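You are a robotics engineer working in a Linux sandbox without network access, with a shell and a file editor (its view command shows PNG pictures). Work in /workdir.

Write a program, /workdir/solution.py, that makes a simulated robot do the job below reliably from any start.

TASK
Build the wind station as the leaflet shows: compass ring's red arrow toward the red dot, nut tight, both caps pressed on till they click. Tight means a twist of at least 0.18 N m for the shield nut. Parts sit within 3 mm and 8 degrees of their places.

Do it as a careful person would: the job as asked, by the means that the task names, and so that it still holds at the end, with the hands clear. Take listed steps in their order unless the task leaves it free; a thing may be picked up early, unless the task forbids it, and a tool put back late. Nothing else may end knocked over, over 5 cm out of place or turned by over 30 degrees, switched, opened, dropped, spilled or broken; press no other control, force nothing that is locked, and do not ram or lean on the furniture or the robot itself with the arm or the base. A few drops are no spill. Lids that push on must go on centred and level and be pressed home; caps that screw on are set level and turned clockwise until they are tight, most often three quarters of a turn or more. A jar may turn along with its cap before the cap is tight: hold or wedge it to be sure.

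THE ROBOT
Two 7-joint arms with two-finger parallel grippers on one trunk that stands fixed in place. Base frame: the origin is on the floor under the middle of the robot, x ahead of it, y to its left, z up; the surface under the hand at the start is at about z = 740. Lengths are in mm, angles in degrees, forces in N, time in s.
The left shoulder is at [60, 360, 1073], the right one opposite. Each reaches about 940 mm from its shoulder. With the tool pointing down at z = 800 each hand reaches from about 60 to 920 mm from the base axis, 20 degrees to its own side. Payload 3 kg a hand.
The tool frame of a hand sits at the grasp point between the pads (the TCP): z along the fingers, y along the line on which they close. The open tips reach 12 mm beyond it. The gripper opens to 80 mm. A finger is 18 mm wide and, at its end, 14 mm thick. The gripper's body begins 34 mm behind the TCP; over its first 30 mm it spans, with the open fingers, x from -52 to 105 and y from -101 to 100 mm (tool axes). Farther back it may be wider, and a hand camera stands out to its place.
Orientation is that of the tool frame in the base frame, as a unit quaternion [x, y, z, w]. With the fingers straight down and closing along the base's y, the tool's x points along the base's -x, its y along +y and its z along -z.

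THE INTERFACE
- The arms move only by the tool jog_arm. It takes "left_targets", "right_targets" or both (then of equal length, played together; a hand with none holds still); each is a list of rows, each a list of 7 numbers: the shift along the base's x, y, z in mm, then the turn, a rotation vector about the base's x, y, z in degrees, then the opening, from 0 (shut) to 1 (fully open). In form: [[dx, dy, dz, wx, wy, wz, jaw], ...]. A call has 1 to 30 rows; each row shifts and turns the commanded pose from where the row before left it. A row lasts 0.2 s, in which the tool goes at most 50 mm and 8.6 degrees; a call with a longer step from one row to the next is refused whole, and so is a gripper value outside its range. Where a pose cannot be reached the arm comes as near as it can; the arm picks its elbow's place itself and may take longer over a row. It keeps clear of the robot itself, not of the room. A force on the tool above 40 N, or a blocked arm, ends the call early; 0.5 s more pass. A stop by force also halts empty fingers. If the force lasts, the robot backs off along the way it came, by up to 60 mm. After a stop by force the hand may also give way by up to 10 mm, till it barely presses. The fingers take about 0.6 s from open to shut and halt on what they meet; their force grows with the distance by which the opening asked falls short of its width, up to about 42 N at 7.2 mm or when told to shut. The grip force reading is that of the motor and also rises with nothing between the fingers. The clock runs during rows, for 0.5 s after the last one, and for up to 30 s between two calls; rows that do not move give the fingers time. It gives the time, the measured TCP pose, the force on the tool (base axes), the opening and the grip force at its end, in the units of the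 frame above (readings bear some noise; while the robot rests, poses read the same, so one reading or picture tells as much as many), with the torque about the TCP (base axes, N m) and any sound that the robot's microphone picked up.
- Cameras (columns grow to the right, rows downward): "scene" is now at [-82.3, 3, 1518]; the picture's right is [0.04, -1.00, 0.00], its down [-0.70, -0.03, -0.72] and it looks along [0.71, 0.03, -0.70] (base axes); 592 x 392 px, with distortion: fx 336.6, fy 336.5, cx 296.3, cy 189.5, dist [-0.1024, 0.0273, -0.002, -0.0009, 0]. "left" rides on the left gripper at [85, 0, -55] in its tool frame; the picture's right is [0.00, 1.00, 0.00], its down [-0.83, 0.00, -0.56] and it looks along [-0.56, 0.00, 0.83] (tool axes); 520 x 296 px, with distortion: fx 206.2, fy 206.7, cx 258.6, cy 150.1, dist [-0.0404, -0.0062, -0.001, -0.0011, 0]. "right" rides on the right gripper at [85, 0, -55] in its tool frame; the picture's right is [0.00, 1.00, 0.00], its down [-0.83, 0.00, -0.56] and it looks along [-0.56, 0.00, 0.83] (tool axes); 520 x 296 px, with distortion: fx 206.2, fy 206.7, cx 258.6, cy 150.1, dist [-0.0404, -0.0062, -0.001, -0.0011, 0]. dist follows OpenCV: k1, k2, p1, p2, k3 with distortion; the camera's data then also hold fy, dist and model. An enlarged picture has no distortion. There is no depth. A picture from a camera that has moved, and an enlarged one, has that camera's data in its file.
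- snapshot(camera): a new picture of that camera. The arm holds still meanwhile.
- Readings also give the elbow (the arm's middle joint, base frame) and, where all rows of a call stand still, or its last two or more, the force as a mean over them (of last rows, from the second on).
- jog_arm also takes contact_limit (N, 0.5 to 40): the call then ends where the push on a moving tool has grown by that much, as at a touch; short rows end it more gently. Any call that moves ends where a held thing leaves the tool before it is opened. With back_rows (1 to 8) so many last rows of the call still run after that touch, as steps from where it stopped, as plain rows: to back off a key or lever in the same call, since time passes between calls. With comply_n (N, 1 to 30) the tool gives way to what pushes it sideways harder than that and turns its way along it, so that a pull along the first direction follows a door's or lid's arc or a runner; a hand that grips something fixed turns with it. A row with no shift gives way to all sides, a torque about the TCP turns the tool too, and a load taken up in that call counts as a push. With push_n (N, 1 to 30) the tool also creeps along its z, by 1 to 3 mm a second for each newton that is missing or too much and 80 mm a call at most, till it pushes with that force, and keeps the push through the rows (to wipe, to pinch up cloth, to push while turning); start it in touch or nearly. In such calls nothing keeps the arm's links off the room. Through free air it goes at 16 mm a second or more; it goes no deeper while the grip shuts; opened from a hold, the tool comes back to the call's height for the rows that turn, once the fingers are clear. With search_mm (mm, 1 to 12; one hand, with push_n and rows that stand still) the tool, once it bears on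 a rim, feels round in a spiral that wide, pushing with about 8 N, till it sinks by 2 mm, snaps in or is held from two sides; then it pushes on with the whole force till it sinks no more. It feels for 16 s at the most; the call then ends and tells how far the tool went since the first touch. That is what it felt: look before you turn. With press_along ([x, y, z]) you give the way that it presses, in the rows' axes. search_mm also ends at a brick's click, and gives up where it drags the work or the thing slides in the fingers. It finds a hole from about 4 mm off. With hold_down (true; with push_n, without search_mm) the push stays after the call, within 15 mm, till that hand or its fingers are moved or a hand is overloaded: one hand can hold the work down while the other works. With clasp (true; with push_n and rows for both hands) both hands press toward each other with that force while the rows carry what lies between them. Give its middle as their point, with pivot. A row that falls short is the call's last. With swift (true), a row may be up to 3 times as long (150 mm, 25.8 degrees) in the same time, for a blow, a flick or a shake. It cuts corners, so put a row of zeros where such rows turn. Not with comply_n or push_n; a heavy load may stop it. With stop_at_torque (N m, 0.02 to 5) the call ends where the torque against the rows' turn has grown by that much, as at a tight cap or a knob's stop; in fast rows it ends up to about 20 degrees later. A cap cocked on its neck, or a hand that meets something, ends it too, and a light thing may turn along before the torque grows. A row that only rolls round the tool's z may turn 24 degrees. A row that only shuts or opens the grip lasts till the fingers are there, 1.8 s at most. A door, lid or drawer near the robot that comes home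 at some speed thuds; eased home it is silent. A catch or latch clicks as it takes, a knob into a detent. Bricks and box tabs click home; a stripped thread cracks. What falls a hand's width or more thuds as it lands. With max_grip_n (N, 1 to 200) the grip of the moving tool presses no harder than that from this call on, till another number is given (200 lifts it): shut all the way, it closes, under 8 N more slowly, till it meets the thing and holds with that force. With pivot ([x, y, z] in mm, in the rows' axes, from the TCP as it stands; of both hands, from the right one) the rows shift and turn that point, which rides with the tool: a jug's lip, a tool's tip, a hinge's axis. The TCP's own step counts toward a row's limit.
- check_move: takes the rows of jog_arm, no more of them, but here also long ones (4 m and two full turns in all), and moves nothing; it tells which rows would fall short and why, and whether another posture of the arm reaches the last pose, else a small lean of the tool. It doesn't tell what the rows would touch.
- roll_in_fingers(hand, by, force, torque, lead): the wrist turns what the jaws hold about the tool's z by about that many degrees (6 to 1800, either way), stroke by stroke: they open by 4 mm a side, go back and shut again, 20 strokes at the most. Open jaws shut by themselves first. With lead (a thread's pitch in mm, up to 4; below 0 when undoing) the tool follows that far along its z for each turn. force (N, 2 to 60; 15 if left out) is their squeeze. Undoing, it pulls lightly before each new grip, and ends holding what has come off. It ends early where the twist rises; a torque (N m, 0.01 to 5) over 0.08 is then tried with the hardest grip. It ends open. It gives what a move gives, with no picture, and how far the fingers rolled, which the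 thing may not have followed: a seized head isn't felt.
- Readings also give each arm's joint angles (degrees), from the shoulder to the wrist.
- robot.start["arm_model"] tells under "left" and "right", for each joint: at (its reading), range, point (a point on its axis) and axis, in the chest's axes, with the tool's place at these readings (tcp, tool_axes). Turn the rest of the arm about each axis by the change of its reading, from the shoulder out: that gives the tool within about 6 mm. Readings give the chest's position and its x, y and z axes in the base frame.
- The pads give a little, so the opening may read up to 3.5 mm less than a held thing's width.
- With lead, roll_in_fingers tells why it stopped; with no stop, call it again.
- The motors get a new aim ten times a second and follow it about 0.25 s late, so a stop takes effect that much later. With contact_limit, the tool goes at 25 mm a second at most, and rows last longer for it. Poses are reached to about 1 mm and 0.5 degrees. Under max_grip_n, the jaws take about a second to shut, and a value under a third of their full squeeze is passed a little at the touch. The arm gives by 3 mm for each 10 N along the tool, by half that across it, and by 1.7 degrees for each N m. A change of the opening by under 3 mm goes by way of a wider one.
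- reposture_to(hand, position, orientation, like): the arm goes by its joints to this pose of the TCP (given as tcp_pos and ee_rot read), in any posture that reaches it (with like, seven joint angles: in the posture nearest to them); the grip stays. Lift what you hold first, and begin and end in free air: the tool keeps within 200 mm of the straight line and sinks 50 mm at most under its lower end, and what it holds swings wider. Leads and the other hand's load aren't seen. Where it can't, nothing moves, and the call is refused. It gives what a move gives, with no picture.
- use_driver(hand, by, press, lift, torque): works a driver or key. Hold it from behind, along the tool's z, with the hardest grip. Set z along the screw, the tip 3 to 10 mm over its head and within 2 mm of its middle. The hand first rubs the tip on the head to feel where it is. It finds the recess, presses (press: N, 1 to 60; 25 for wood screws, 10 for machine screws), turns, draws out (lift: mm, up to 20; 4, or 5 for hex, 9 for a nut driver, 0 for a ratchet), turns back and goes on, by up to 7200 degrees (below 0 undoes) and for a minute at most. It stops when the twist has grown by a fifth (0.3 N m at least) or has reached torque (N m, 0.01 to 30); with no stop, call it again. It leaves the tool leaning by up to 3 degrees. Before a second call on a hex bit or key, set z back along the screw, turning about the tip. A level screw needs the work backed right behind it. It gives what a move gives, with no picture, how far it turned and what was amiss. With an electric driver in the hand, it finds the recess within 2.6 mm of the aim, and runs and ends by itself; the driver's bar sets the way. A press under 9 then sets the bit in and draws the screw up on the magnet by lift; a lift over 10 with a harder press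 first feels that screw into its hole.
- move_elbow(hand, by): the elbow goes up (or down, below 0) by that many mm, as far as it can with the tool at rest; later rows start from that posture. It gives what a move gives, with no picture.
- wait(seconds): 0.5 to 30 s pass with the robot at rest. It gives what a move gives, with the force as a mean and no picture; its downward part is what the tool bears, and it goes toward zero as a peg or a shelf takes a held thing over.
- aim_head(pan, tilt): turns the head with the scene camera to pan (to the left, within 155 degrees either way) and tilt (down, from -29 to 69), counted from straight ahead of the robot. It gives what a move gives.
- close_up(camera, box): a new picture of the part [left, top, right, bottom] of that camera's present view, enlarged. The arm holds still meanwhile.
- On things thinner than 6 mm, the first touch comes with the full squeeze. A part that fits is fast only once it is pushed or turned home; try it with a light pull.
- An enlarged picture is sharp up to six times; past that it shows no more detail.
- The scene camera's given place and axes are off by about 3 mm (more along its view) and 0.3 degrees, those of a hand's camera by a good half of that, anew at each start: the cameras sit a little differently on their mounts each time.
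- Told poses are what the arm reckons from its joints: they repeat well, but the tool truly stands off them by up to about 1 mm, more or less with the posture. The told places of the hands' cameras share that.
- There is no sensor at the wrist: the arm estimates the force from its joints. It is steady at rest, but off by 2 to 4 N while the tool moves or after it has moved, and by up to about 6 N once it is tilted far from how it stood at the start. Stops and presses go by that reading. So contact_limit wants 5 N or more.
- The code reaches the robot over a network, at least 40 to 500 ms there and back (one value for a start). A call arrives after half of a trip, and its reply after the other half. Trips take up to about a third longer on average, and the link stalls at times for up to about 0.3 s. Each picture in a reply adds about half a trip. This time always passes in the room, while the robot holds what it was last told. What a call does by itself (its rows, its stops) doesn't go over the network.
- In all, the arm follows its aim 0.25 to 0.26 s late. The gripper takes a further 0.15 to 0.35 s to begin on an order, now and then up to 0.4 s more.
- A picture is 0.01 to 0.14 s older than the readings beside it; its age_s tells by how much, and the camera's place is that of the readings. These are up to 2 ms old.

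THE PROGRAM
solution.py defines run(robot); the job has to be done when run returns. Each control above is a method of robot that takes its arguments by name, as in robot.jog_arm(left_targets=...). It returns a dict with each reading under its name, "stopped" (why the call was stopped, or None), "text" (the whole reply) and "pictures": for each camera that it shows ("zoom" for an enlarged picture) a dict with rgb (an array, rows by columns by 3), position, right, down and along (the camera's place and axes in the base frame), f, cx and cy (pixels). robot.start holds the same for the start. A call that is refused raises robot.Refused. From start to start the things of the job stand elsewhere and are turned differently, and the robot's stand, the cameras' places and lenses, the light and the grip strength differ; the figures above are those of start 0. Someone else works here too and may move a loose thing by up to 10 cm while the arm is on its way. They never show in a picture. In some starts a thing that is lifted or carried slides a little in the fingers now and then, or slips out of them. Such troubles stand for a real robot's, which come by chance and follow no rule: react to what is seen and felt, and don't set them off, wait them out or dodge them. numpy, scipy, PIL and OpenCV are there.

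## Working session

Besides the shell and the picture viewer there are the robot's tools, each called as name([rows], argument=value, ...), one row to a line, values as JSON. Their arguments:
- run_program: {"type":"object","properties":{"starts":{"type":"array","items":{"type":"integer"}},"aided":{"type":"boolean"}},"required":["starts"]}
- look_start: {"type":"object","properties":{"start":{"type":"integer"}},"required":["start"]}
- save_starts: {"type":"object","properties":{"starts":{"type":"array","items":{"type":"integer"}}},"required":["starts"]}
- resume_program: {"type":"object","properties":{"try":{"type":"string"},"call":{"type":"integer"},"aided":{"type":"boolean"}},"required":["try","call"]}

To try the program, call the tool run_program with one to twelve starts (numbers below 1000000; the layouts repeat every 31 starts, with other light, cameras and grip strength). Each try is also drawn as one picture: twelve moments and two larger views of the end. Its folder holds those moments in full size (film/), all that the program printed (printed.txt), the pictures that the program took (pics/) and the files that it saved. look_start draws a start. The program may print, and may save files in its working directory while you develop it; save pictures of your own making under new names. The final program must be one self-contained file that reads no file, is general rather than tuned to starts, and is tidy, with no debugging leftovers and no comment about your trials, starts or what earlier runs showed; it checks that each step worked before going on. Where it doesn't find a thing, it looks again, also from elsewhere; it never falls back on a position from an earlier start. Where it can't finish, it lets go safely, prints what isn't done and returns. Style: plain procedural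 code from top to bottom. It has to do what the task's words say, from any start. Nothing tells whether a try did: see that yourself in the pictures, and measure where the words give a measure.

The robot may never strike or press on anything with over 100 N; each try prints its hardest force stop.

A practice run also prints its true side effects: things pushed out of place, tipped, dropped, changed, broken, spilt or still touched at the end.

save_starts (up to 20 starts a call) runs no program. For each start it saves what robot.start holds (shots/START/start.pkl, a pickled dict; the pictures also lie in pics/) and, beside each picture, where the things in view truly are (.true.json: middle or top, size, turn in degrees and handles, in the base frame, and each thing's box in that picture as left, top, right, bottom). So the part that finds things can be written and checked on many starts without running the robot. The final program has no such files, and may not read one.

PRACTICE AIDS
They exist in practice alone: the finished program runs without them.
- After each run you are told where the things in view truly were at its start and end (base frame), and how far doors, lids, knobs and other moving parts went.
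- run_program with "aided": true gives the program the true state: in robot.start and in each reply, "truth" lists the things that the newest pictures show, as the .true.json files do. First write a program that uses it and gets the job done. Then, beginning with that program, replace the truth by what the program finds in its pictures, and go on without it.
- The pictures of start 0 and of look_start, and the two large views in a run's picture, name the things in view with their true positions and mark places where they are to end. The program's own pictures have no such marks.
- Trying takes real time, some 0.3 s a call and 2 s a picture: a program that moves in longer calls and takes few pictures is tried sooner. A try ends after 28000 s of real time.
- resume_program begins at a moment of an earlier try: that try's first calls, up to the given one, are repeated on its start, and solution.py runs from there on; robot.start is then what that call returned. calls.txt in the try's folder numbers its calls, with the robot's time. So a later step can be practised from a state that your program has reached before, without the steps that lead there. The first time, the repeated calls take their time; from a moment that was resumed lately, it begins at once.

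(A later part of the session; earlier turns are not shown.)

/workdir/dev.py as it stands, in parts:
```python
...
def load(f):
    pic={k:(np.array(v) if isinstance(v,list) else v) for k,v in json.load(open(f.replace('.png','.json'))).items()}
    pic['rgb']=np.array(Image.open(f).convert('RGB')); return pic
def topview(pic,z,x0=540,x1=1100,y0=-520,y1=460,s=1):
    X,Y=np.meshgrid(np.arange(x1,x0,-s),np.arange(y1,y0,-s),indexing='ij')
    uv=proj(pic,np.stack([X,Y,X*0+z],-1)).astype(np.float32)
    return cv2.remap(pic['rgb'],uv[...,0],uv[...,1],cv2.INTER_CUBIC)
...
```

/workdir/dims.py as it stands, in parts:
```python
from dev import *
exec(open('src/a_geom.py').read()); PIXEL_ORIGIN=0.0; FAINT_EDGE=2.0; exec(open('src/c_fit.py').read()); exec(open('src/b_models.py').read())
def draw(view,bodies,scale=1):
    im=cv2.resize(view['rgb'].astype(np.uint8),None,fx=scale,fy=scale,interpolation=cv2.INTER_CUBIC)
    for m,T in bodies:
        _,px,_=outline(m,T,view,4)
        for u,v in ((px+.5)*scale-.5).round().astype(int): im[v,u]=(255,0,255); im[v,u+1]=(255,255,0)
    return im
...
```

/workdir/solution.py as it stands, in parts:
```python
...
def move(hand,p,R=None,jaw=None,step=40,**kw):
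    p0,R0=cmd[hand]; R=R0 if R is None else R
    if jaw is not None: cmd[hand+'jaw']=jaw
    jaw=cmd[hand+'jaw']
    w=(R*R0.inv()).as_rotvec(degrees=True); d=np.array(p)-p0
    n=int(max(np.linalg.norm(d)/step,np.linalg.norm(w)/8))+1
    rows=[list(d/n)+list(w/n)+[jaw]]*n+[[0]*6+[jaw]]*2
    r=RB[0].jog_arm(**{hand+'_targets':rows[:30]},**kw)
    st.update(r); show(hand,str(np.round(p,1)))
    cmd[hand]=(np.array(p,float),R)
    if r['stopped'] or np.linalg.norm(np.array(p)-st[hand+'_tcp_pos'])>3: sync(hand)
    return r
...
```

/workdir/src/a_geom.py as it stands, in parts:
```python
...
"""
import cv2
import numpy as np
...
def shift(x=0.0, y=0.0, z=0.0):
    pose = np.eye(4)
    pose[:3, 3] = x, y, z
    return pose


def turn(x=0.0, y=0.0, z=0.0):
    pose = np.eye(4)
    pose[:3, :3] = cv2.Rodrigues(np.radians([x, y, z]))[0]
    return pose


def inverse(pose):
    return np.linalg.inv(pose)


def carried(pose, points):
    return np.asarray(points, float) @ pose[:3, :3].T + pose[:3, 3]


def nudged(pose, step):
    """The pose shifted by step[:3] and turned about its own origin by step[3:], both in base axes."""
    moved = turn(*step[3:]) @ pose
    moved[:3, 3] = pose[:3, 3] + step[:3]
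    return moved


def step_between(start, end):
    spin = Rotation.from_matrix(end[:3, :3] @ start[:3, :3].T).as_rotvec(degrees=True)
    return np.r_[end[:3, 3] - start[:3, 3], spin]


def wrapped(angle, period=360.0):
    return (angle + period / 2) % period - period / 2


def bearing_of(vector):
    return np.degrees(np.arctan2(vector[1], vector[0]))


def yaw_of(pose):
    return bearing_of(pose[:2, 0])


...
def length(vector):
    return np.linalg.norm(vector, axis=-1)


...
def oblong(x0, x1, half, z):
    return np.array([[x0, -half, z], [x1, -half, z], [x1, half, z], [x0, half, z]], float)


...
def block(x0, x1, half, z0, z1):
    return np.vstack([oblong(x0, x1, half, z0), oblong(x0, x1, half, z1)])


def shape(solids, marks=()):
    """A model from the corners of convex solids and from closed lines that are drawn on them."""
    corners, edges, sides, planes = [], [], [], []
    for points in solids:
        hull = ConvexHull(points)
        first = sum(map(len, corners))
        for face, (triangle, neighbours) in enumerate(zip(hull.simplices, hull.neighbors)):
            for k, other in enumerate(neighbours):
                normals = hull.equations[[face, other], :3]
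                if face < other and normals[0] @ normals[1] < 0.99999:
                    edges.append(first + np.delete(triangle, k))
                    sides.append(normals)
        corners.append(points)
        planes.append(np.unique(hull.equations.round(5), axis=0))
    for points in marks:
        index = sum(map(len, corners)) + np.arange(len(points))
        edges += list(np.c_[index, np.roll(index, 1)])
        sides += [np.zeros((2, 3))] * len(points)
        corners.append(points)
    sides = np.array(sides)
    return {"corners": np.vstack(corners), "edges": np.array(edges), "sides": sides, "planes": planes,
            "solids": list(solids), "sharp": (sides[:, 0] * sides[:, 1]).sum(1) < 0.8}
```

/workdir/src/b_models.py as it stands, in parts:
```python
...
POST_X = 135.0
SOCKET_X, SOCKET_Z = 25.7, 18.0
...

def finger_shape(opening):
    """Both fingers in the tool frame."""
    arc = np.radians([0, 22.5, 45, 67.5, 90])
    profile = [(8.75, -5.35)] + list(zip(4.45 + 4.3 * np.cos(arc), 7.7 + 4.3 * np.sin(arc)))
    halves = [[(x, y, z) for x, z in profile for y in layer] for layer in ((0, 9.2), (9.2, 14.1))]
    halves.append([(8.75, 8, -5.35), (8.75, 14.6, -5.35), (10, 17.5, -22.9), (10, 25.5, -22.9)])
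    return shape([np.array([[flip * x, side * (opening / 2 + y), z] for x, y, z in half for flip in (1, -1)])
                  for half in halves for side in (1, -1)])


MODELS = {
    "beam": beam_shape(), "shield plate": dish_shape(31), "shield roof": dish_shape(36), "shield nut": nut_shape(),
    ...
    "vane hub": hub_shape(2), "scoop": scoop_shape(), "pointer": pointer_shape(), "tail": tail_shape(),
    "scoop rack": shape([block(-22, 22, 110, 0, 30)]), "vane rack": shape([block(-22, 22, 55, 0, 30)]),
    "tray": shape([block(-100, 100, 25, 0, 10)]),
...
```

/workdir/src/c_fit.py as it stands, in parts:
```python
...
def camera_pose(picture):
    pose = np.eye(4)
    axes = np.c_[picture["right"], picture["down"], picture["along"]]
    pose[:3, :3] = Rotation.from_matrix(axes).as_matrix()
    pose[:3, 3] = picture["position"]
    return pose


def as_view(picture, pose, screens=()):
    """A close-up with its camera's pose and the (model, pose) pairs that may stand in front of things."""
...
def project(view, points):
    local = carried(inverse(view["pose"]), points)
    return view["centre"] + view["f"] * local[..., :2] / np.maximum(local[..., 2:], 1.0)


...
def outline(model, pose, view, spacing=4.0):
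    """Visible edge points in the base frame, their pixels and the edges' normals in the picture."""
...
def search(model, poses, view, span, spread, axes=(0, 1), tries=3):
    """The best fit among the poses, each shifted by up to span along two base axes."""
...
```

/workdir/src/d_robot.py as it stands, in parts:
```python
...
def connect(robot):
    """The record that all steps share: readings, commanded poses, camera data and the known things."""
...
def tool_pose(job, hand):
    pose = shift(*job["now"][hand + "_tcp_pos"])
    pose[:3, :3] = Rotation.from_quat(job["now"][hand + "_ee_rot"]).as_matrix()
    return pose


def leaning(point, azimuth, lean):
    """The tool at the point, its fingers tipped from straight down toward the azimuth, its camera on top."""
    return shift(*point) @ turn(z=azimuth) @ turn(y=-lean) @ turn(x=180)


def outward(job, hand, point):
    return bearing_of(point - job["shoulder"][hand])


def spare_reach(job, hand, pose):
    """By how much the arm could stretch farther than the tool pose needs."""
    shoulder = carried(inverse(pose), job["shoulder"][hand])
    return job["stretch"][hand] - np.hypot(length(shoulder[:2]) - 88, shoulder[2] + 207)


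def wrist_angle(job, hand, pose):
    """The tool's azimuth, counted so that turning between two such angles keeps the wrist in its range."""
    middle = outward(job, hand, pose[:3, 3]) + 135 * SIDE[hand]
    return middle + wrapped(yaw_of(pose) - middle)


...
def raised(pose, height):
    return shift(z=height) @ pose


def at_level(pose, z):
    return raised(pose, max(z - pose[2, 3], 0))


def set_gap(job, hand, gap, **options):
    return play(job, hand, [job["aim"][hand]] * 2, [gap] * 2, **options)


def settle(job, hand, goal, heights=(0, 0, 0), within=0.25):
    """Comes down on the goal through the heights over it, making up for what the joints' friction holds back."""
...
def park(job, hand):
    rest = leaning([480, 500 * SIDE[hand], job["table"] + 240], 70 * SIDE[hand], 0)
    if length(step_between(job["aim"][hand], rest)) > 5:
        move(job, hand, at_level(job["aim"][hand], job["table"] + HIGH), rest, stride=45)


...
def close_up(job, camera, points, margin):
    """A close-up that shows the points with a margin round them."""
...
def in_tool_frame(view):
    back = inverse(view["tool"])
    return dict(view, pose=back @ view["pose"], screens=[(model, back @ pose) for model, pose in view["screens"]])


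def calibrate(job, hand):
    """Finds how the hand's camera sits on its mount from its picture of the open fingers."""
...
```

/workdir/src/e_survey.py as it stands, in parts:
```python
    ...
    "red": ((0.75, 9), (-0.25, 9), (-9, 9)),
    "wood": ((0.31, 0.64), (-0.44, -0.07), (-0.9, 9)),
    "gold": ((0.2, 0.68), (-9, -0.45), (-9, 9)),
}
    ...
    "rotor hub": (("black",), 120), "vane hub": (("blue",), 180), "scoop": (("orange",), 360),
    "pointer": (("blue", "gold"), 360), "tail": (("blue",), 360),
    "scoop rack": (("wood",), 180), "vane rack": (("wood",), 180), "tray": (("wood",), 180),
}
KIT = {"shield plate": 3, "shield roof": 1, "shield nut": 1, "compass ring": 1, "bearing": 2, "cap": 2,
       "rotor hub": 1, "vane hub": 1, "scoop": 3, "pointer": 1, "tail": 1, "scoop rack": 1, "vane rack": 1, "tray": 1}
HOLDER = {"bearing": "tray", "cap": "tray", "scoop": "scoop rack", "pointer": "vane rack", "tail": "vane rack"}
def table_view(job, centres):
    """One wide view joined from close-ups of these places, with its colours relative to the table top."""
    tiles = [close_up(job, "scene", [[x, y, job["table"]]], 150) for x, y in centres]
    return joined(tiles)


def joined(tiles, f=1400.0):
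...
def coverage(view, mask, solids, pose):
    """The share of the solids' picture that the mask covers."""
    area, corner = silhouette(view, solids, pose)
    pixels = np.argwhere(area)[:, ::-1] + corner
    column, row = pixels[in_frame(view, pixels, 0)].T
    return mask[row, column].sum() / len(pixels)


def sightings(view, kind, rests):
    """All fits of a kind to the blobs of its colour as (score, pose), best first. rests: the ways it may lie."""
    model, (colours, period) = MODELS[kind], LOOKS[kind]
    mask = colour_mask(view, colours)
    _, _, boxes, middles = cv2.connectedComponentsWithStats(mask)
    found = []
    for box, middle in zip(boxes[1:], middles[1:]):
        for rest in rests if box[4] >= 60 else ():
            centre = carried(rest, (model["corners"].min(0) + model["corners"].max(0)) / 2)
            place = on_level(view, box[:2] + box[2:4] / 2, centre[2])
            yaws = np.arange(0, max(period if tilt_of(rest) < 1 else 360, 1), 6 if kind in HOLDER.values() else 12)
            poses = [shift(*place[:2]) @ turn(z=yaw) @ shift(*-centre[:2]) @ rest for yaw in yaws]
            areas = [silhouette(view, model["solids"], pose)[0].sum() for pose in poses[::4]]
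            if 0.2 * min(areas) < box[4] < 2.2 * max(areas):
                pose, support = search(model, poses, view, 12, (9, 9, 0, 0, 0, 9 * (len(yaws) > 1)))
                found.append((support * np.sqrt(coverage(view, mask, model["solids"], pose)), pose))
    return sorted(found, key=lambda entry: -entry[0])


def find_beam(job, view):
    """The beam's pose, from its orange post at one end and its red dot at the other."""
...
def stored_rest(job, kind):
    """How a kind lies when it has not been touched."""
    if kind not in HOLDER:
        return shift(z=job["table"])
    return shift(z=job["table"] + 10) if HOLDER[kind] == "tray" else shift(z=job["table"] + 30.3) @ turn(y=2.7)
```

View /tmp/m.png

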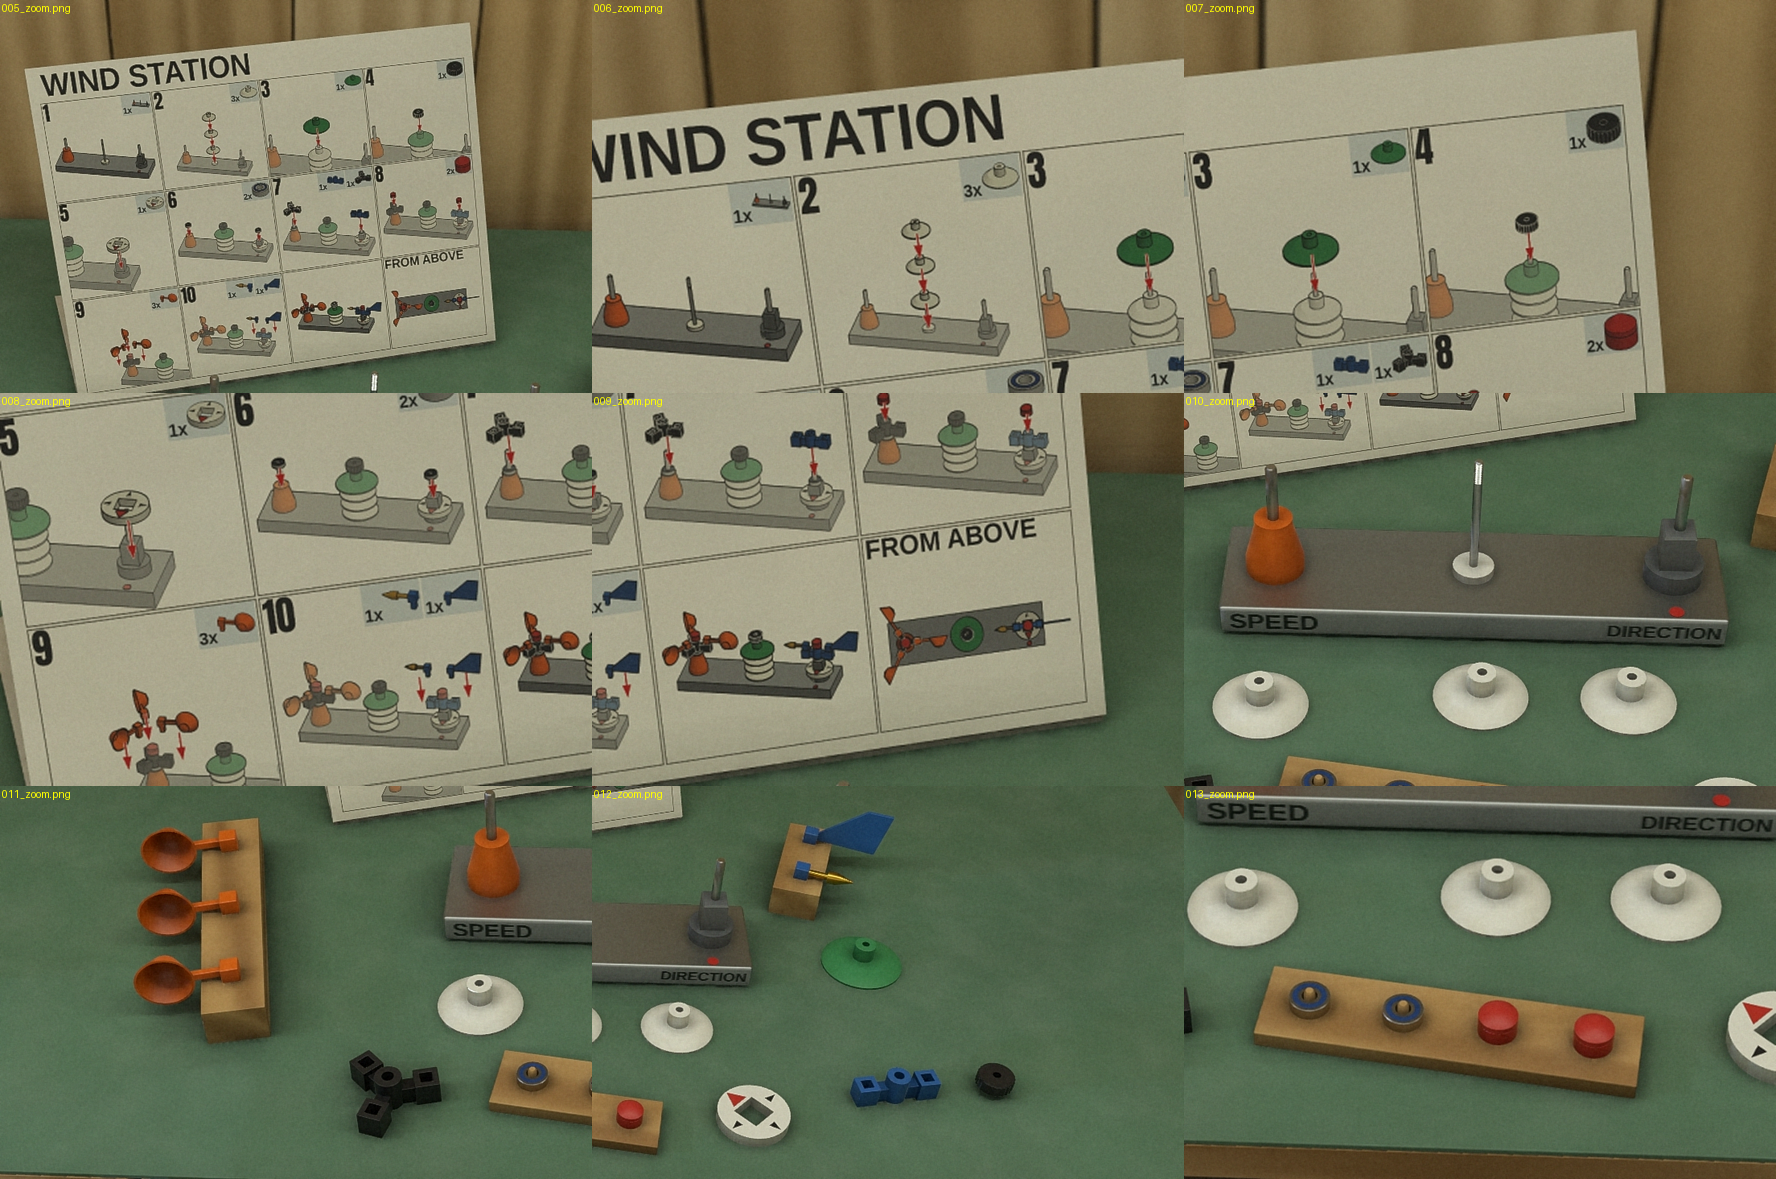

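```bash
cd /workdir && python3 - <<'E'
import re
p='src/a_geom.py'; s=open(p).read()
s=s.replace('''    sides = np.array(sides)
    return {"corners": np.vstack(corners), "edges": np.array(edges), "sides": sides, "planes": planes,
            "solids": list(solids), "sharp": (sides[:, 0] * sides[:, 1]).sum(1) < 0.8}
''','''    corners, edges, sides = np.vstack(corners), np.array(edges), np.array(sides)
    skin = np.vstack([np.linspace(start, end, int(length(end - start) / 5) + 2) for start, end in corners[edges]])
    return {"corners": corners, "edges": edges, "sides": sides, "planes": planes, "solids": list(solids),
            "sharp": (sides[:, 0] * sides[:, 1]).sum(1) < 0.8, "low": corners.min(0), "high": corners.max(0),
            "skin": skin[np.unique((skin / 3).round(), axis=0, return_index=True)[1]]}


def distance_to(model, points, cap):
    """How far the nearest of the points, given in the model's frame, stays outside it; cap at the most."""
    near = points[((points > model["low"] - cap) & (points < model["high"] + cap)).all(1)]
    if len(near) == 0:
        return cap
    return min((near @ planes[:, :3].T + planes[:, 3]).max(1).min(initial=cap) for planes in model["planes"])


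def clearance(movers, bodies, cap=15.0):
    """The least room between two lists of (model, pose); below zero where they overlap."""
    for mover, place in movers:
        for model, pose in bodies:
            relative = inverse(pose) @ place
            cap = min(cap, distance_to(model, carried(relative, mover["skin"]), max(cap, 0)),
                      distance_to(mover, carried(inverse(relative), model["skin"]), max(cap, 0)))
    return cap
''')
open(p,'w').write(s)
p='src/b_models.py'; s=open(p).read()
s=s.replace('''MODELS = {''','''def hand_shape():
    """The gripper's body, its camera and the wrist in the tool frame."""
    body = np.vstack([oblong(-15, 15, 92, -34), oblong(-20, 20, 101, -42), oblong(-32, 32, 101, -100)])
    stalk = np.array([[x, y, z] for y in (-16, 16) for x, z in ((78, -62), (78, -82), (30, -88), (30, -100))], float)
    return shape([body, stalk, block(76, 110, 16, -82, -47), block(-52, -27, 17, -82, -43),
                  block(-50, 50, 50, -250, -100)])


HAND = hand_shape()
MODELS = {''')
open(p,'w').write(s)
E
python3 - <<'E'
import pickle,numpy as np
s=pickle.load(open('/workdir/shots/0/start.pkl','rb'))
print([k for k in s]); print({k:v for k,v in s['pictures']['left'].items() if k!='rgb'}); print(s['arm_model']['left'])
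import sys; sys.path.insert(0,'/workdir')
from dev import *
p=s['pictures']['scene']
Image.fromarray(topview(p,740,300,1400,-900,900,2)).save('/tmp/m.png')
E
```

```text
['stopped', 'text', 'clock', 'left_tcp_pos', 'left_ee_rot', 'left_force', 'left_wrist_torque', 'left_width', 'left_grip_force', 'left_joint angles', 'left_elbow', 'right_tcp_pos', 'right_ee_rot', 'right_force', 'right_wrist_torque', 'right_width', 'right_grip_force', 'right_joint angles', 'right_elbow', 'chest position', 'chest axes', 'head pan, tilt', 'pictures', 'arm_model']
{'position': array([ 458.1,  144.7, 1076.8]), 'right': array([9.e-04, 1.e+00, 8.e-04]), 'down': array([ 0.8268, -0.0012,  0.5624]), 'along': array([ 5.624e-01,  2.000e-04, -8.269e-01]), 'f': 206.2, 'cx': 258.6, 'cy': 150.1, 'fy': 206.7, 'dist': array([-0.0404, -0.0062, -0.001 , -0.0011,  0.    ]), 'model': 'radial', 'age_s': 0.04}
{'at': [19.63, -0.04, 4.26, 126.32, -0.03, 53.75, 23.87], 'range': [[-164.0, 164.0], [-99.0, 99.0], [-164.0, 164.0], [6.0, 174.0], [-164.0, 164.0], [-33.0, 179.0], [-209.0, 119.0]], 'point': [[60.0, 360.0, 0.0], [60.0, 360.0, 0.0], [59.8, 360.1, 316.0], [135.2, 326.7, 316.1], [462.9, 181.6, 155.3], [462.9, 181.6, 155.3], [543.3, 146.0, 48.3]], 'axis': [[0.0, 0.0, -1.0], [0.3359, 0.9419, 0.0], [0.0006, -0.0002, -1.0], [0.4049, 0.9143, 0.0], [-0.7371, 0.3264, 0.5918], [0.4052, 0.9142, 0.0004], [0.0004, -0.0006, 1.0]], 'slides': [False, False, False, False, False, False, False], 'tcp': [543.3, 146.0, -51.7], 'tool_axes': [[-1.0, 0.0007, 0.0004], [0.0007, 1.0, 0.0006], [-0.0004, 0.0006, -1.0]]}
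```

View /tmp/m.png

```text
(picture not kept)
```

```bash
cd /workdir && grep -n "def clearance\|def distance_to\|def hand_shape\|^HAND" src/*.py; ls src; grep -n "def joined\|def table_view\|def stored_rest" src/e_survey.py
```

```text
src/a_geom.py:118:def distance_to(model, points, cap):
src/a_geom.py:126:def clearance(movers, bodies, cap=15.0):
src/b_models.py:81:def hand_shape():
src/b_models.py:89:HAND = hand_shape()
a_geom.py
b_models.py
c_fit.py
d_robot.py
e_survey.py
29:def table_view(job, centres):
35:def joined(tiles, f=1400.0):
115:def stored_rest(job, kind):
```

```bash
cd /workdir && grep -c "def take_stock" src/e_survey.py; python3 - <<'E'
p='src/e_survey.py'; s=open(p).read()
if 'def take_stock' not in s:
    s=s.replace('''    "pointer": (("blue", "gold"), 360), "tail": (("blue",), 360),
    "scoop rack": (("wood",), 180), "vane rack": (("wood",), 180), "tray": (("wood",), 180),
''','''    "pointer": (("blue", "gold"), 360), "tail": (("blue",), 360),
''')
    s=s.replace('''"pointer": 1, "tail": 1, "scoop rack": 1, "vane rack": 1, "tray": 1}''','''"pointer": 1, "tail": 1}''')
    s=s.replace('''    "wood": ((0.31, 0.64), (-0.44, -0.07), (-0.9, 9)),
''','')
    s=s.replace("6 if kind in HOLDER.values() else 12)","12)")
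    s=s.replace('(model["corners"].min(0) + model["corners"].max(0)) / 2','(model["low"] + model["high"]) / 2')
    s=s.rstrip()+'''


def paint(view, mask, model, pose):
    for solid in model["solids"]:
        cv2.fillConvexPoly(mask, cv2.convexHull(project(view, carried(pose, solid)).round().astype(np.int32)), 1)


def take_stock(job, view, wanted, known):
    """The best sightings of the wanted numbers of each kind that hide neither each other nor the known bodies."""
    taken = np.zeros(view["rgb"].shape[:2], np.uint8)
    for model, pose in known:
        paint(view, taken, model, pose)
    seen = [(score, kind, pose) for kind in wanted if wanted[kind]
            for score, pose in sightings(view, kind, [stored_rest(job, kind)])]
    things = []
    for score, kind, pose in sorted(seen, key=lambda entry: -entry[0]):
        if (score > 0.15 and sum(thing["kind"] == kind for thing in things) < wanted[kind]
                and coverage(view, taken, MODELS[kind]["solids"], pose) < 0.5):
            things.append({"kind": kind, "pose": pose, "score": score})
            paint(view, taken, MODELS[kind], pose)
    return things


def find_holder(job, view, kind, things):
    """A full rack or tray lies under the middle of the row of its parts."""
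    spots = np.array([thing["pose"][:2, 3] for thing in things if HOLDER.get(thing["kind"]) == kind])
    row = np.linalg.svd(spots - spots.mean(0))[2][0]
    guess = shift(*spots.mean(0), job["table"]) @ turn(z=wrapped(bearing_of(row), 180))
    pose, score = search(MODELS[kind], [guess], view, 4, (3, 3, 0, 0, 0, 2))
    return {"kind": kind, "pose": pose, "score": score}
'''
    open(p,'w').write(s)
    p='src/b_models.py'; s=open(p).read()
    s=s.replace('shape([block(-22, 22, 110, 0, 30)])','shape([block(-110, 110, 22, 0, 30)])').replace('shape([block(-22, 22, 55, 0, 30)])','shape([block(-55, 55, 22, 0, 30)])')
    open(p,'w').write(s)
E
cat > d9.py <<'E'
from dims import *
import time
exec(open('src/e_survey.py').read())
job={'table':740.}
for s in (1,3,5,7,10,35):
    LL=pickle.load(open(f'runs/008_start{s}/log.pkl','rb')); t0=time.time(); v=joined([as_view(p,camera_pose(p)) for p in LL[:3]])
    T,q=find_beam(job,v); o='%d beam %s %.1f %.2f'%(s,T[:2,3].round(),yaw_of(T),q); B=[(MODELS['beam'],T)]
    th=take_stock(job,v,KIT,B)
    th+=[find_holder(job,v,k,th) for k in ('tray','scoop rack','vane rack')]
    print(o,len(th),' '.join('%s %.2f'%(t['kind'][-7:],t['score']) for t in th[-9:]),round(time.time()-t0,1))
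    print('   ',[(t['kind'],t['pose'][:2,3].round().tolist(),round(yaw_of(t['pose']))) for t in th[-3:]])
    B+=[(MODELS[t['kind']],t['pose']) for t in th]
Image.fromarray(draw(dict(v,rgb=v['rgb'].clip(0,255)),B)).save('/tmp/m.png')
E
python3 d9.py
```

```text
0
1 beam [832. -33.] -89.7 0.60 20 scoop 0.56 cap 0.52 scoop 0.51 pointer 0.39 bearing 0.32 bearing 0.29 tray 0.93 op rack 0.86 ne rack 0.80 7.7
    [('tray', [603.0, -6.0], -85), ('scoop rack', [729.0, 270.0], -7), ('vane rack', [888.0, -325.0], 31)]
3 beam [830. -31.] -89.5 0.50 20 cap 0.49 scoop 0.49 cap 0.49 pointer 0.43 bearing 0.32 bearing 0.31 tray 0.94 op rack 0.86 ne rack 0.72 7.0
    [('tray', [636.0, -20.0], 88), ('scoop rack', [832.0, 293.0], 3), ('vane rack', [877.0, -261.0], -11)]
5 beam [827. -30.] -89.7 0.66 20 scoop 0.49 scoop 0.48 scoop 0.46 pointer 0.37 bearing 0.35 bearing 0.32 tray 0.95 op rack 0.90 ne rack 0.85 7.5
    [('tray', [602.0, -12.0], -87), ('scoop rack', [796.0, 310.0], -29), ('vane rack', [878.0, -349.0], 37)]
7 beam [847. -35.] -90.3 0.62 20 scoop 0.53 cap 0.51 cap 0.51 pointer 0.44 bearing 0.34 bearing 0.32 tray 0.95 op rack 0.75 ne rack 0.77 7.4
    [('tray', [652.0, -32.0], 84), ('scoop rack', [886.0, 307.0], 27), ('vane rack', [882.0, -291.0], -3)]
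10 beam [833. -33.] -89.3 0.58 20 scoop 0.47 scoop 0.47 cap 0.44 pointer 0.42 bearing 0.34 bearing 0.33 tray 0.95 op rack 0.88 ne rack 0.79 8.0
    [('tray', [632.0, 2.0], 80), ('scoop rack', [786.0, 304.0], 10), ('vane rack', [858.0, -300.0], 0)]
35 beam [835. -29.] -89.6 0.69 20 scoop 0.51 scoop 0.49 cap 0.47 pointer 0.41 bearing 0.32 bearing 0.32 tray 0.95 op rack 0.88 ne rack 0.84 7.6
    [('tray', [626.0, -38.0], 87), ('scoop rack', [785.0, 257.0], -10), ('vane rack', [896.0, -360.0], 11)]
```

View /tmp/m.png

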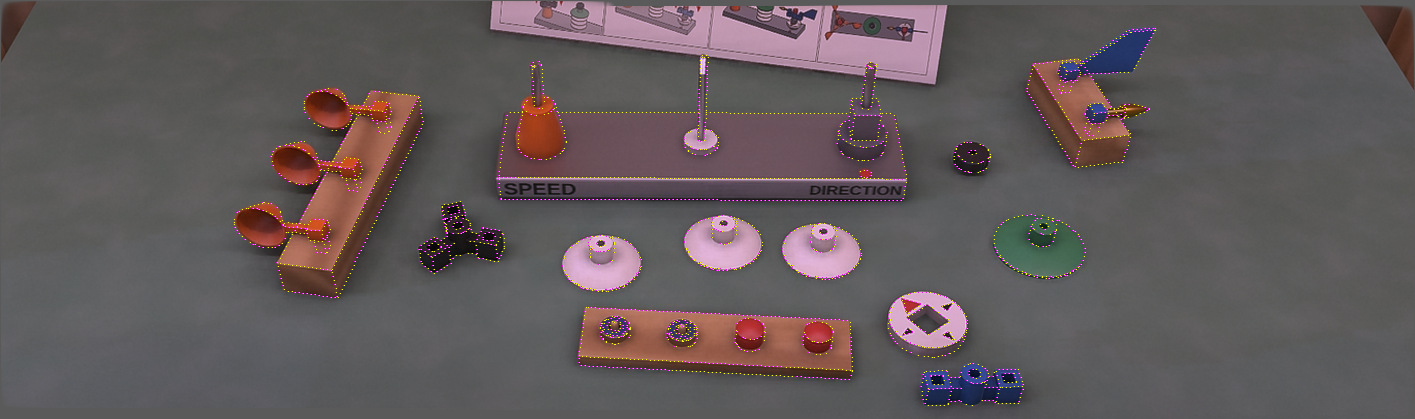

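```bash
cd /workdir && cat > src/f_handle.py <<'E'


# ---------------------------------------------------------------- what is where

def bodies(job, *but):
    return [(MODELS[thing["kind"]], thing["pose"]) for thing in [job["beam"]] + job["mounted"] + job["things"]
            if not any(thing is other for other in but)]


def hand_bodies(pose, gap):
    return [(HAND, pose), (finger_shape(round(gap)), pose)]


def survey(job):
    for hand in SIDE:
        park(job, hand)
    view = table_view(job, [(x, y) for x in (650, 900) for y in (300, -30, -360)])
    pose, support = find_beam(job, view)
    job["beam"] = {"kind": "beam", "pose": pose}
    job["mounted"] = []
    job["things"] = take_stock(job, view, KIT, bodies(job))
    job["things"] += [find_holder(job, view, kind, job["things"]) for kind in ("tray", "scoop rack", "vane rack")]


def shift_station(job, change):
    for thing in [job["beam"]] + job["mounted"]:
        thing["pose"] = change @ thing["pose"]


def measure_beam(job):
    """Fits the beam to three views of the right hand's camera, and sets the head camera right by it."""
    beam, views = job["beam"], []
    for post in (POST_X, 0):
        spot = carried(beam["pose"], [post, -75, 150])
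        travel(job, "right", leaning(spot, outward(job, "right", spot), 35), FULL_GAP)
        views.append(close_up(job, "right", carried(beam["pose"], block(post - 40, post + 40, 45, 24, 70)), 12))
    pose, _ = search(MODELS["beam"], [beam["pose"]], views[0], 18, (9, 9, 0, 0, 0, 1))
    pose, support = refine(MODELS["beam"], pose, views, (3, 3, 1, 0, 0, 1), 2.0)
    change = shift(*(pose - beam["pose"])[:2, 3])
    for thing in job["things"]:
        thing["pose"] = change @ thing["pose"]
    job["fix"]["scene"] = inverse(job["mount"]["scene"]) @ change @ job["mount"]["scene"] @ job["fix"]["scene"]
    beam["pose"] = pose


# ---------------------------------------------------------------- picking

PINCH = np.array([-5.5, 0.0, 8.8])
STACK = 18.0
# For each kind: the point of it (x, z) that the fingertips pinch, its width there, the hand's lean, the turn between
# two like grips, and the turn between two like seats.
GRIPS = {
    "shield plate": ((0, 15.5), 19, 32, 15, 15), "shield roof": ((0, 15.5), 19, 28, 15, 15),
    "shield nut": ((0, 9), 29.5, 30, 15, 15), "compass ring": ((0, 5.8), 58, 32, 15, 360),
    "bearing": ((0, 4.8), 22, 22, 15, 15), "cap": ((0, 6), 21.2, 22, 15, 15),
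    "rotor hub": ((-SOCKET_X - 1.5, 6), 16.8, 15, 120, 15), "vane hub": ((0, 15), 19, 20, 180, 15),
    "scoop": ((-1, 5), 12.8, 25, 360, 360), "pointer": ((-1, 5), 12.8, 25, 360, 360),
    "tail": ((-1, 5), 12.8, 25, 360, 360),
}


def upright(pose):
    return shift(*pose[:3, 3]) @ turn(z=yaw_of(pose))


def travel(job, hand, goal, gap=None, level=HIGH):
    level += job["table"]
    return move(job, hand, at_level(job["aim"][hand], level), at_level(goal, level), goal, gap=gap)


def merit(job, hand, pose, gap, obstacles):
    """How good a tool pose is; below zero where it is out of reach or touches something."""
    swing = (wrist_angle(job, hand, pose) - outward(job, hand, pose[:3, 3])) * SIDE[hand]
    margin = min(spare_reach(job, hand, pose) - 4, spare_reach(job, hand, raised(pose, 60)) - 4, swing + 22, 290 - swing)
    if margin > 0:
        margin = min(margin, clearance(hand_bodies(pose, gap), obstacles, 10.0))
    return margin if margin <= 0 else margin + 3 - abs(swing) / 100


def plan_grip(job, hand, part, seat):
    """The best way to bring the part to its seat: its merit, the tool in the part's frame, and the seat as turned."""
    (x, z), width, lean, grip_step, seat_step = GRIPS[part["kind"]]
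    obstacles = bodies(job, part)
    phase = 60 if part["kind"] == "rotor hub" else 0
    grips = {angle: turn(z=angle) @ leaning([x, 0, z], 0, lean) @ shift(*-PINCH) for angle in range(0, 360, 15)}
    picks = {angle: merit(job, hand, upright(part["pose"]) @ grips[angle], width + 14, obstacles)
             for angle in range(phase, 360, grip_step)}
    ends = {(angle + step) % 360 for angle in picks for step in range(0, 360, seat_step)}
    places = {angle: merit(job, hand, seat @ grips[angle], width + 8, obstacles) for angle in ends}
    _, value, angle, end = max((picks[angle] + places[end] + 5 * min(picks[angle], places[end]),
                                min(picks[angle], places[end]), angle, end)
                               for angle in picks for end in places if (end - angle) % seat_step == 0)
    return value, grips[angle], seat @ turn(z=end - angle)


def locate(job, hand, thing, span):
    """Fits the thing anew to a close-up from the hand. Gives the share of its edges that were found."""
    model = MODELS[thing["kind"]]
    view = close_up(job, hand, carried(thing["pose"], model["corners"]), span)
    view["screens"] += [body for body in bodies(job, thing) if length(body[1][:2, 3] - thing["pose"][:2, 3]) < 150]
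    turns = (-8, -4, 0, 4, 8) if LOOKS.get(thing["kind"], (0, 1))[1] else (0,)
    poses = [nudged(thing["pose"], [0, 0, 0, 0, 0, angle]) for angle in turns]
    pose, support = search(model, poses, view, span, (5, 5, 0.5, 0, 0, 5 * (len(turns) > 1)))
    if support > 0.3:
        thing["pose"] = pose
    return support


def pick(job, hand, part, grip):
    width = GRIPS[part["kind"]][1]
    travel(job, hand, raised(upright(part["pose"]) @ grip, 50), FULL_GAP)
    if locate(job, hand, part, 10) < 0.3:
        raise RuntimeError("not found")
    goal = upright(part["pose"]) @ grip
    move(job, hand, raised(goal, 30), gap=width + 14)
    settle(job, hand, goal, (8, 0, 0), 0.4)
    set_gap(job, hand, 0, max_grip_n=30)
    held = inverse(tool_pose(job, hand)) @ part["pose"]
    job["things"] = [thing for thing in job["things"] if thing is not part]
    move(job, hand, raised(job["aim"][hand], 30), stride=8)
    return held


def feel_held(job, hand, kind, held):
    """The pose of the held part in the tool frame, from a close-up."""
    model = MODELS[kind]
    view = in_tool_frame(close_up(job, hand, carried(tool_pose(job, hand) @ held, model["corners"]), 4))
    return search(model, [held], view, 3, (2, 1, 2, 1, 4, 1), (0, 1))


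def sight_post(job, hand, post, top):
    beam = job["beam"]
    view = close_up(job, hand, carried(beam["pose"], [[post, 0, top], [post, 0, 65]]), 18)
    view["screens"] += [(MODELS[thing["kind"]], thing["pose"]) for thing in job["mounted"]]
    if job.get("load"):
        view["screens"].append((MODELS[job["load"][0]], view["tool"] @ job["load"][1]))
    pose, support = search(MODELS["beam"], [beam["pose"]], view, 4, (3, 3, 0, 0, 0, 0))
    change = pose @ inverse(beam["pose"])
    shift_station(job, change)
    return change, support


def tool_for(seat, held):
    return seat @ inverse(held)


def bring(job, hand, part, seat, held, entry):
    """Carries the part to just over its pin. Gives the seat and the tool pose for it, as the camera sees them."""
    kind = part["kind"]
    post = carried(inverse(job["beam"]["pose"]), seat[:3, 3])[0]
    over = raised(tool_for(seat, held), entry + 12)
    back = MODELS[kind]["high"][0] + 14
    travel(job, hand, shift(*carried(turn(z=yaw_of(over)), [-back, 0, 0])) @ over, level=0)
    held, _ = feel_held(job, hand, kind, held)
    job["load"] = kind, held
    change, _ = sight_post(job, hand, post, 110)
    job["load"] = None
    seat = change @ seat
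    goal = tool_for(seat, held)
    move(job, hand, raised(goal, entry + 12))
    return seat, goal, held
E
cat > src/y_debug.py <<'E'


# ---------------------------------------------------------------- development only
import pickle, time, base64, zlib
from PIL import Image
DBG = {"n": 0, "depth": 0, "quiet": False, "job": None, "views": [], "calls": 0}


def P(pose):
    r = Rotation.from_matrix(pose[:3, :3]).as_euler("ZYX", degrees=True)
    return "[%.2f %.2f %.2f | y%.1f p%.1f r%.1f]" % (*pose[:3, 3], *r)


def name_of(model):
    return next((k for k, m in MODELS.items() if m is model), "other")


def overlay(model, pose, view, support, guess):
    im = np.ascontiguousarray(view["rgb"].clip(0, 255).astype(np.uint8))
    DBG["n"] += 1
    DBG["views"].append({"n": DBG["n"], "rgb": im.copy(), "pose": view["pose"], "f": view["f"], "centre": view["centre"],
                         "fit": pose, "guess": guess, "kind": name_of(model), "tool": view.get("tool"),
                         "screens": [(name_of(m), m["high"], p) for m, p in view["screens"]]})
    for u, v in outline(model, pose, view)[1].round().astype(int):
        im[v, u] = (255, 0, 255); im[v, u + 1] = (255, 255, 0)
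    cv2.putText(im, "%d %s %.2f" % (DBG["n"], name_of(model), support), (3, im.shape[0] - 6), 0, 0.5, (255, 255, 0), 1, cv2.LINE_AA)
    Image.fromarray(im).save("f%03d.jpg" % DBG["n"], quality=88)
    print("   FIT %d %s %.2f %s d=%s" % (DBG["n"], name_of(model), support, P(pose), step_between(guess, pose).round(2).tolist()))


def watched(inner, first):
    def outer(model, poses, view, *a, **k):
        DBG["depth"] += 1
        try:
            fit = inner(model, poses, view, *a, **k)
        finally:
            DBG["depth"] -= 1
        for v in view if isinstance(view, list) else [view]:
            if DBG["depth"] == 0 and "tint" not in v:
                overlay(model, fit[0], v, fit[1], first(poses))
        return fit
    return outer


search = watched(search, lambda poses: poses[len(poses) // 2])
refine = watched(refine, lambda pose: pose)
plain_call, plain_stock = call, take_stock


def call(job, control, **arguments):
    DBG["job"] = job
    reply = plain_call(job, control, **arguments)
    hands = [h for h in SIDE if h + "_targets" in arguments or arguments.get("hand") == h] or [DBG.get("hand", "right")]
    DBG["hand"] = h = hands[0]
    n = job["now"]
    extra = {k: v for k, v in arguments.items() if "targets" not in k}
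    print(" %6.1f %s %s %s F%s T%s w%.1f g%.0f q%s %s %s" % (n["clock"], h[0], control[:3], n[h + "_tcp_pos"], n[h + "_force"], n[h + "_wrist_torque"],
          n[h + "_width"], n[h + "_grip_force"], np.round(n[h + "_joint angles"]).astype(int).tolist(), extra or "", reply["stopped"] or ""))
    for line in reply["text"].split("\n"):
        if line and not line.startswith(("left_", "right_", "chest", "head", "clock", "truth")):
            print("        >>", line[:260])
    return reply


def take_stock(job, view, *a, **k):
    things = plain_stock(job, view, *a, **k)
    im = np.ascontiguousarray(view["rgb"].clip(0, 255).astype(np.uint8))
    for t in things:
        for u, v in outline(MODELS[t["kind"]], t["pose"], view)[1].round().astype(int):
            im[v, u] = (255, 0, 255); im[v, u + 1] = (255, 255, 0)
    DBG["n"] += 1
    Image.fromarray(im).save("s%03d.jpg" % DBG["n"], quality=88)
    print("   STOCK", DBG["n"], len(things), [(t["kind"], t["pose"][:2, 3].round().tolist(), round(t.get("score", 0), 2)) for t in things])
    return things


def checkpoint(job, tag):
    state = {k: v for k, v in job.items() if k not in ("robot", "now")}
    pickle.dump(state, open("ck_%s.pkl" % tag, "wb"))
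    pickle.dump(DBG["views"], open("views.pkl", "wb"))
    print("CHECKPOINT", tag, "clock", job["now"]["clock"])


def restored(robot, blob):
    job = pickle.loads(zlib.decompress(base64.b64decode(blob)))
    job.update(robot=robot, now=dict(robot.start))
    call(job, "wait", seconds=0.5)
    return job
E
cat > build.py <<'E'
"""build.py main.py [checkpoint.pkl]  -> solution.py with the debug chunk; build.py final -> the plain program"""
import sys,glob,base64,zlib
parts=[f for f in sorted(glob.glob('/workdir/src/*.py')) if 'y_debug' not in f]
s=''.join(open(f).read().rstrip('\n').lstrip('\n')+'\n\n\n' for f in parts).rstrip('\n')+'\n'
if sys.argv[1]!='final':
    s+=open('/workdir/src/y_debug.py').read()
    if len(sys.argv)>2: s+='\nBLOB=%r\n'%base64.b64encode(zlib.compress(open(sys.argv[2],'rb').read()))
    s+='\n'+open(sys.argv[1]).read()
compile(s,'solution.py','exec')
open('/workdir/solution.py','w').write(s); print(len(s.split('\n')),'lines')
E
cat > e.py <<'E'
def run(robot):
    job = connect(robot)
    for hand in SIDE:
        calibrate(job, hand)
    survey(job)
    measure_beam(job)
    call(job, "wait", seconds=0.5)
    checkpoint(job, "ready")
    hand = "right"
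    try:
        for k, kind in enumerate(["shield plate"] * 2):
            part = min((t for t in job["things"] if t["kind"] == kind), key=lambda t: t["pose"][1, 3])
            seat = job["beam"]["pose"] @ shift(z=30 + k * STACK)
            value, grip, seat = plan_grip(job, hand, part, seat)
            print("PLAN", value, P(part["pose"] @ grip), P(seat @ grip))
            held = pick(job, hand, part, grip)
            move(job, hand, at_level(job["aim"][hand], 900))
            entry = 86 - k * STACK
            seat, goal, held = bring(job, hand, part, seat, held, entry)
            settle(job, hand, raised(goal, entry + 2), (4, 0, 0))
            print("GOAL", P(goal))
            r = move(job, hand, raised(job["aim"][hand], -14), stride=2, contact_limit=6)
            if not r["stopped"]:
                r = move(job, hand, raised(job["aim"][hand], -entry + 12 + 8), stride=5, contact_limit=6)
                r = move(job, hand, raised(job["aim"][hand], -14), stride=1, contact_limit=6)
            print("PART", P(inverse(job["beam"]["pose"]) @ tool_pose(job, hand) @ held))
            set_gap(job, hand, 34)
            move(job, hand, raised(job["aim"][hand], 40), gap=60)
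            part["pose"] = seat
            job["mounted"].append(part)
            locate(job, hand, part, 4)
            call(job, "wait", seconds=0.5)
    finally:
        checkpoint(job, "end")
E
sed -i 's/^import cv2$/import functools\n\nimport cv2/' src/a_geom.py; sed -i 's/^def finger_shape/@functools.lru_cache\ndef finger_shape/' src/b_models.py; python3 build.py e.py
```

```text
1004 lines
```

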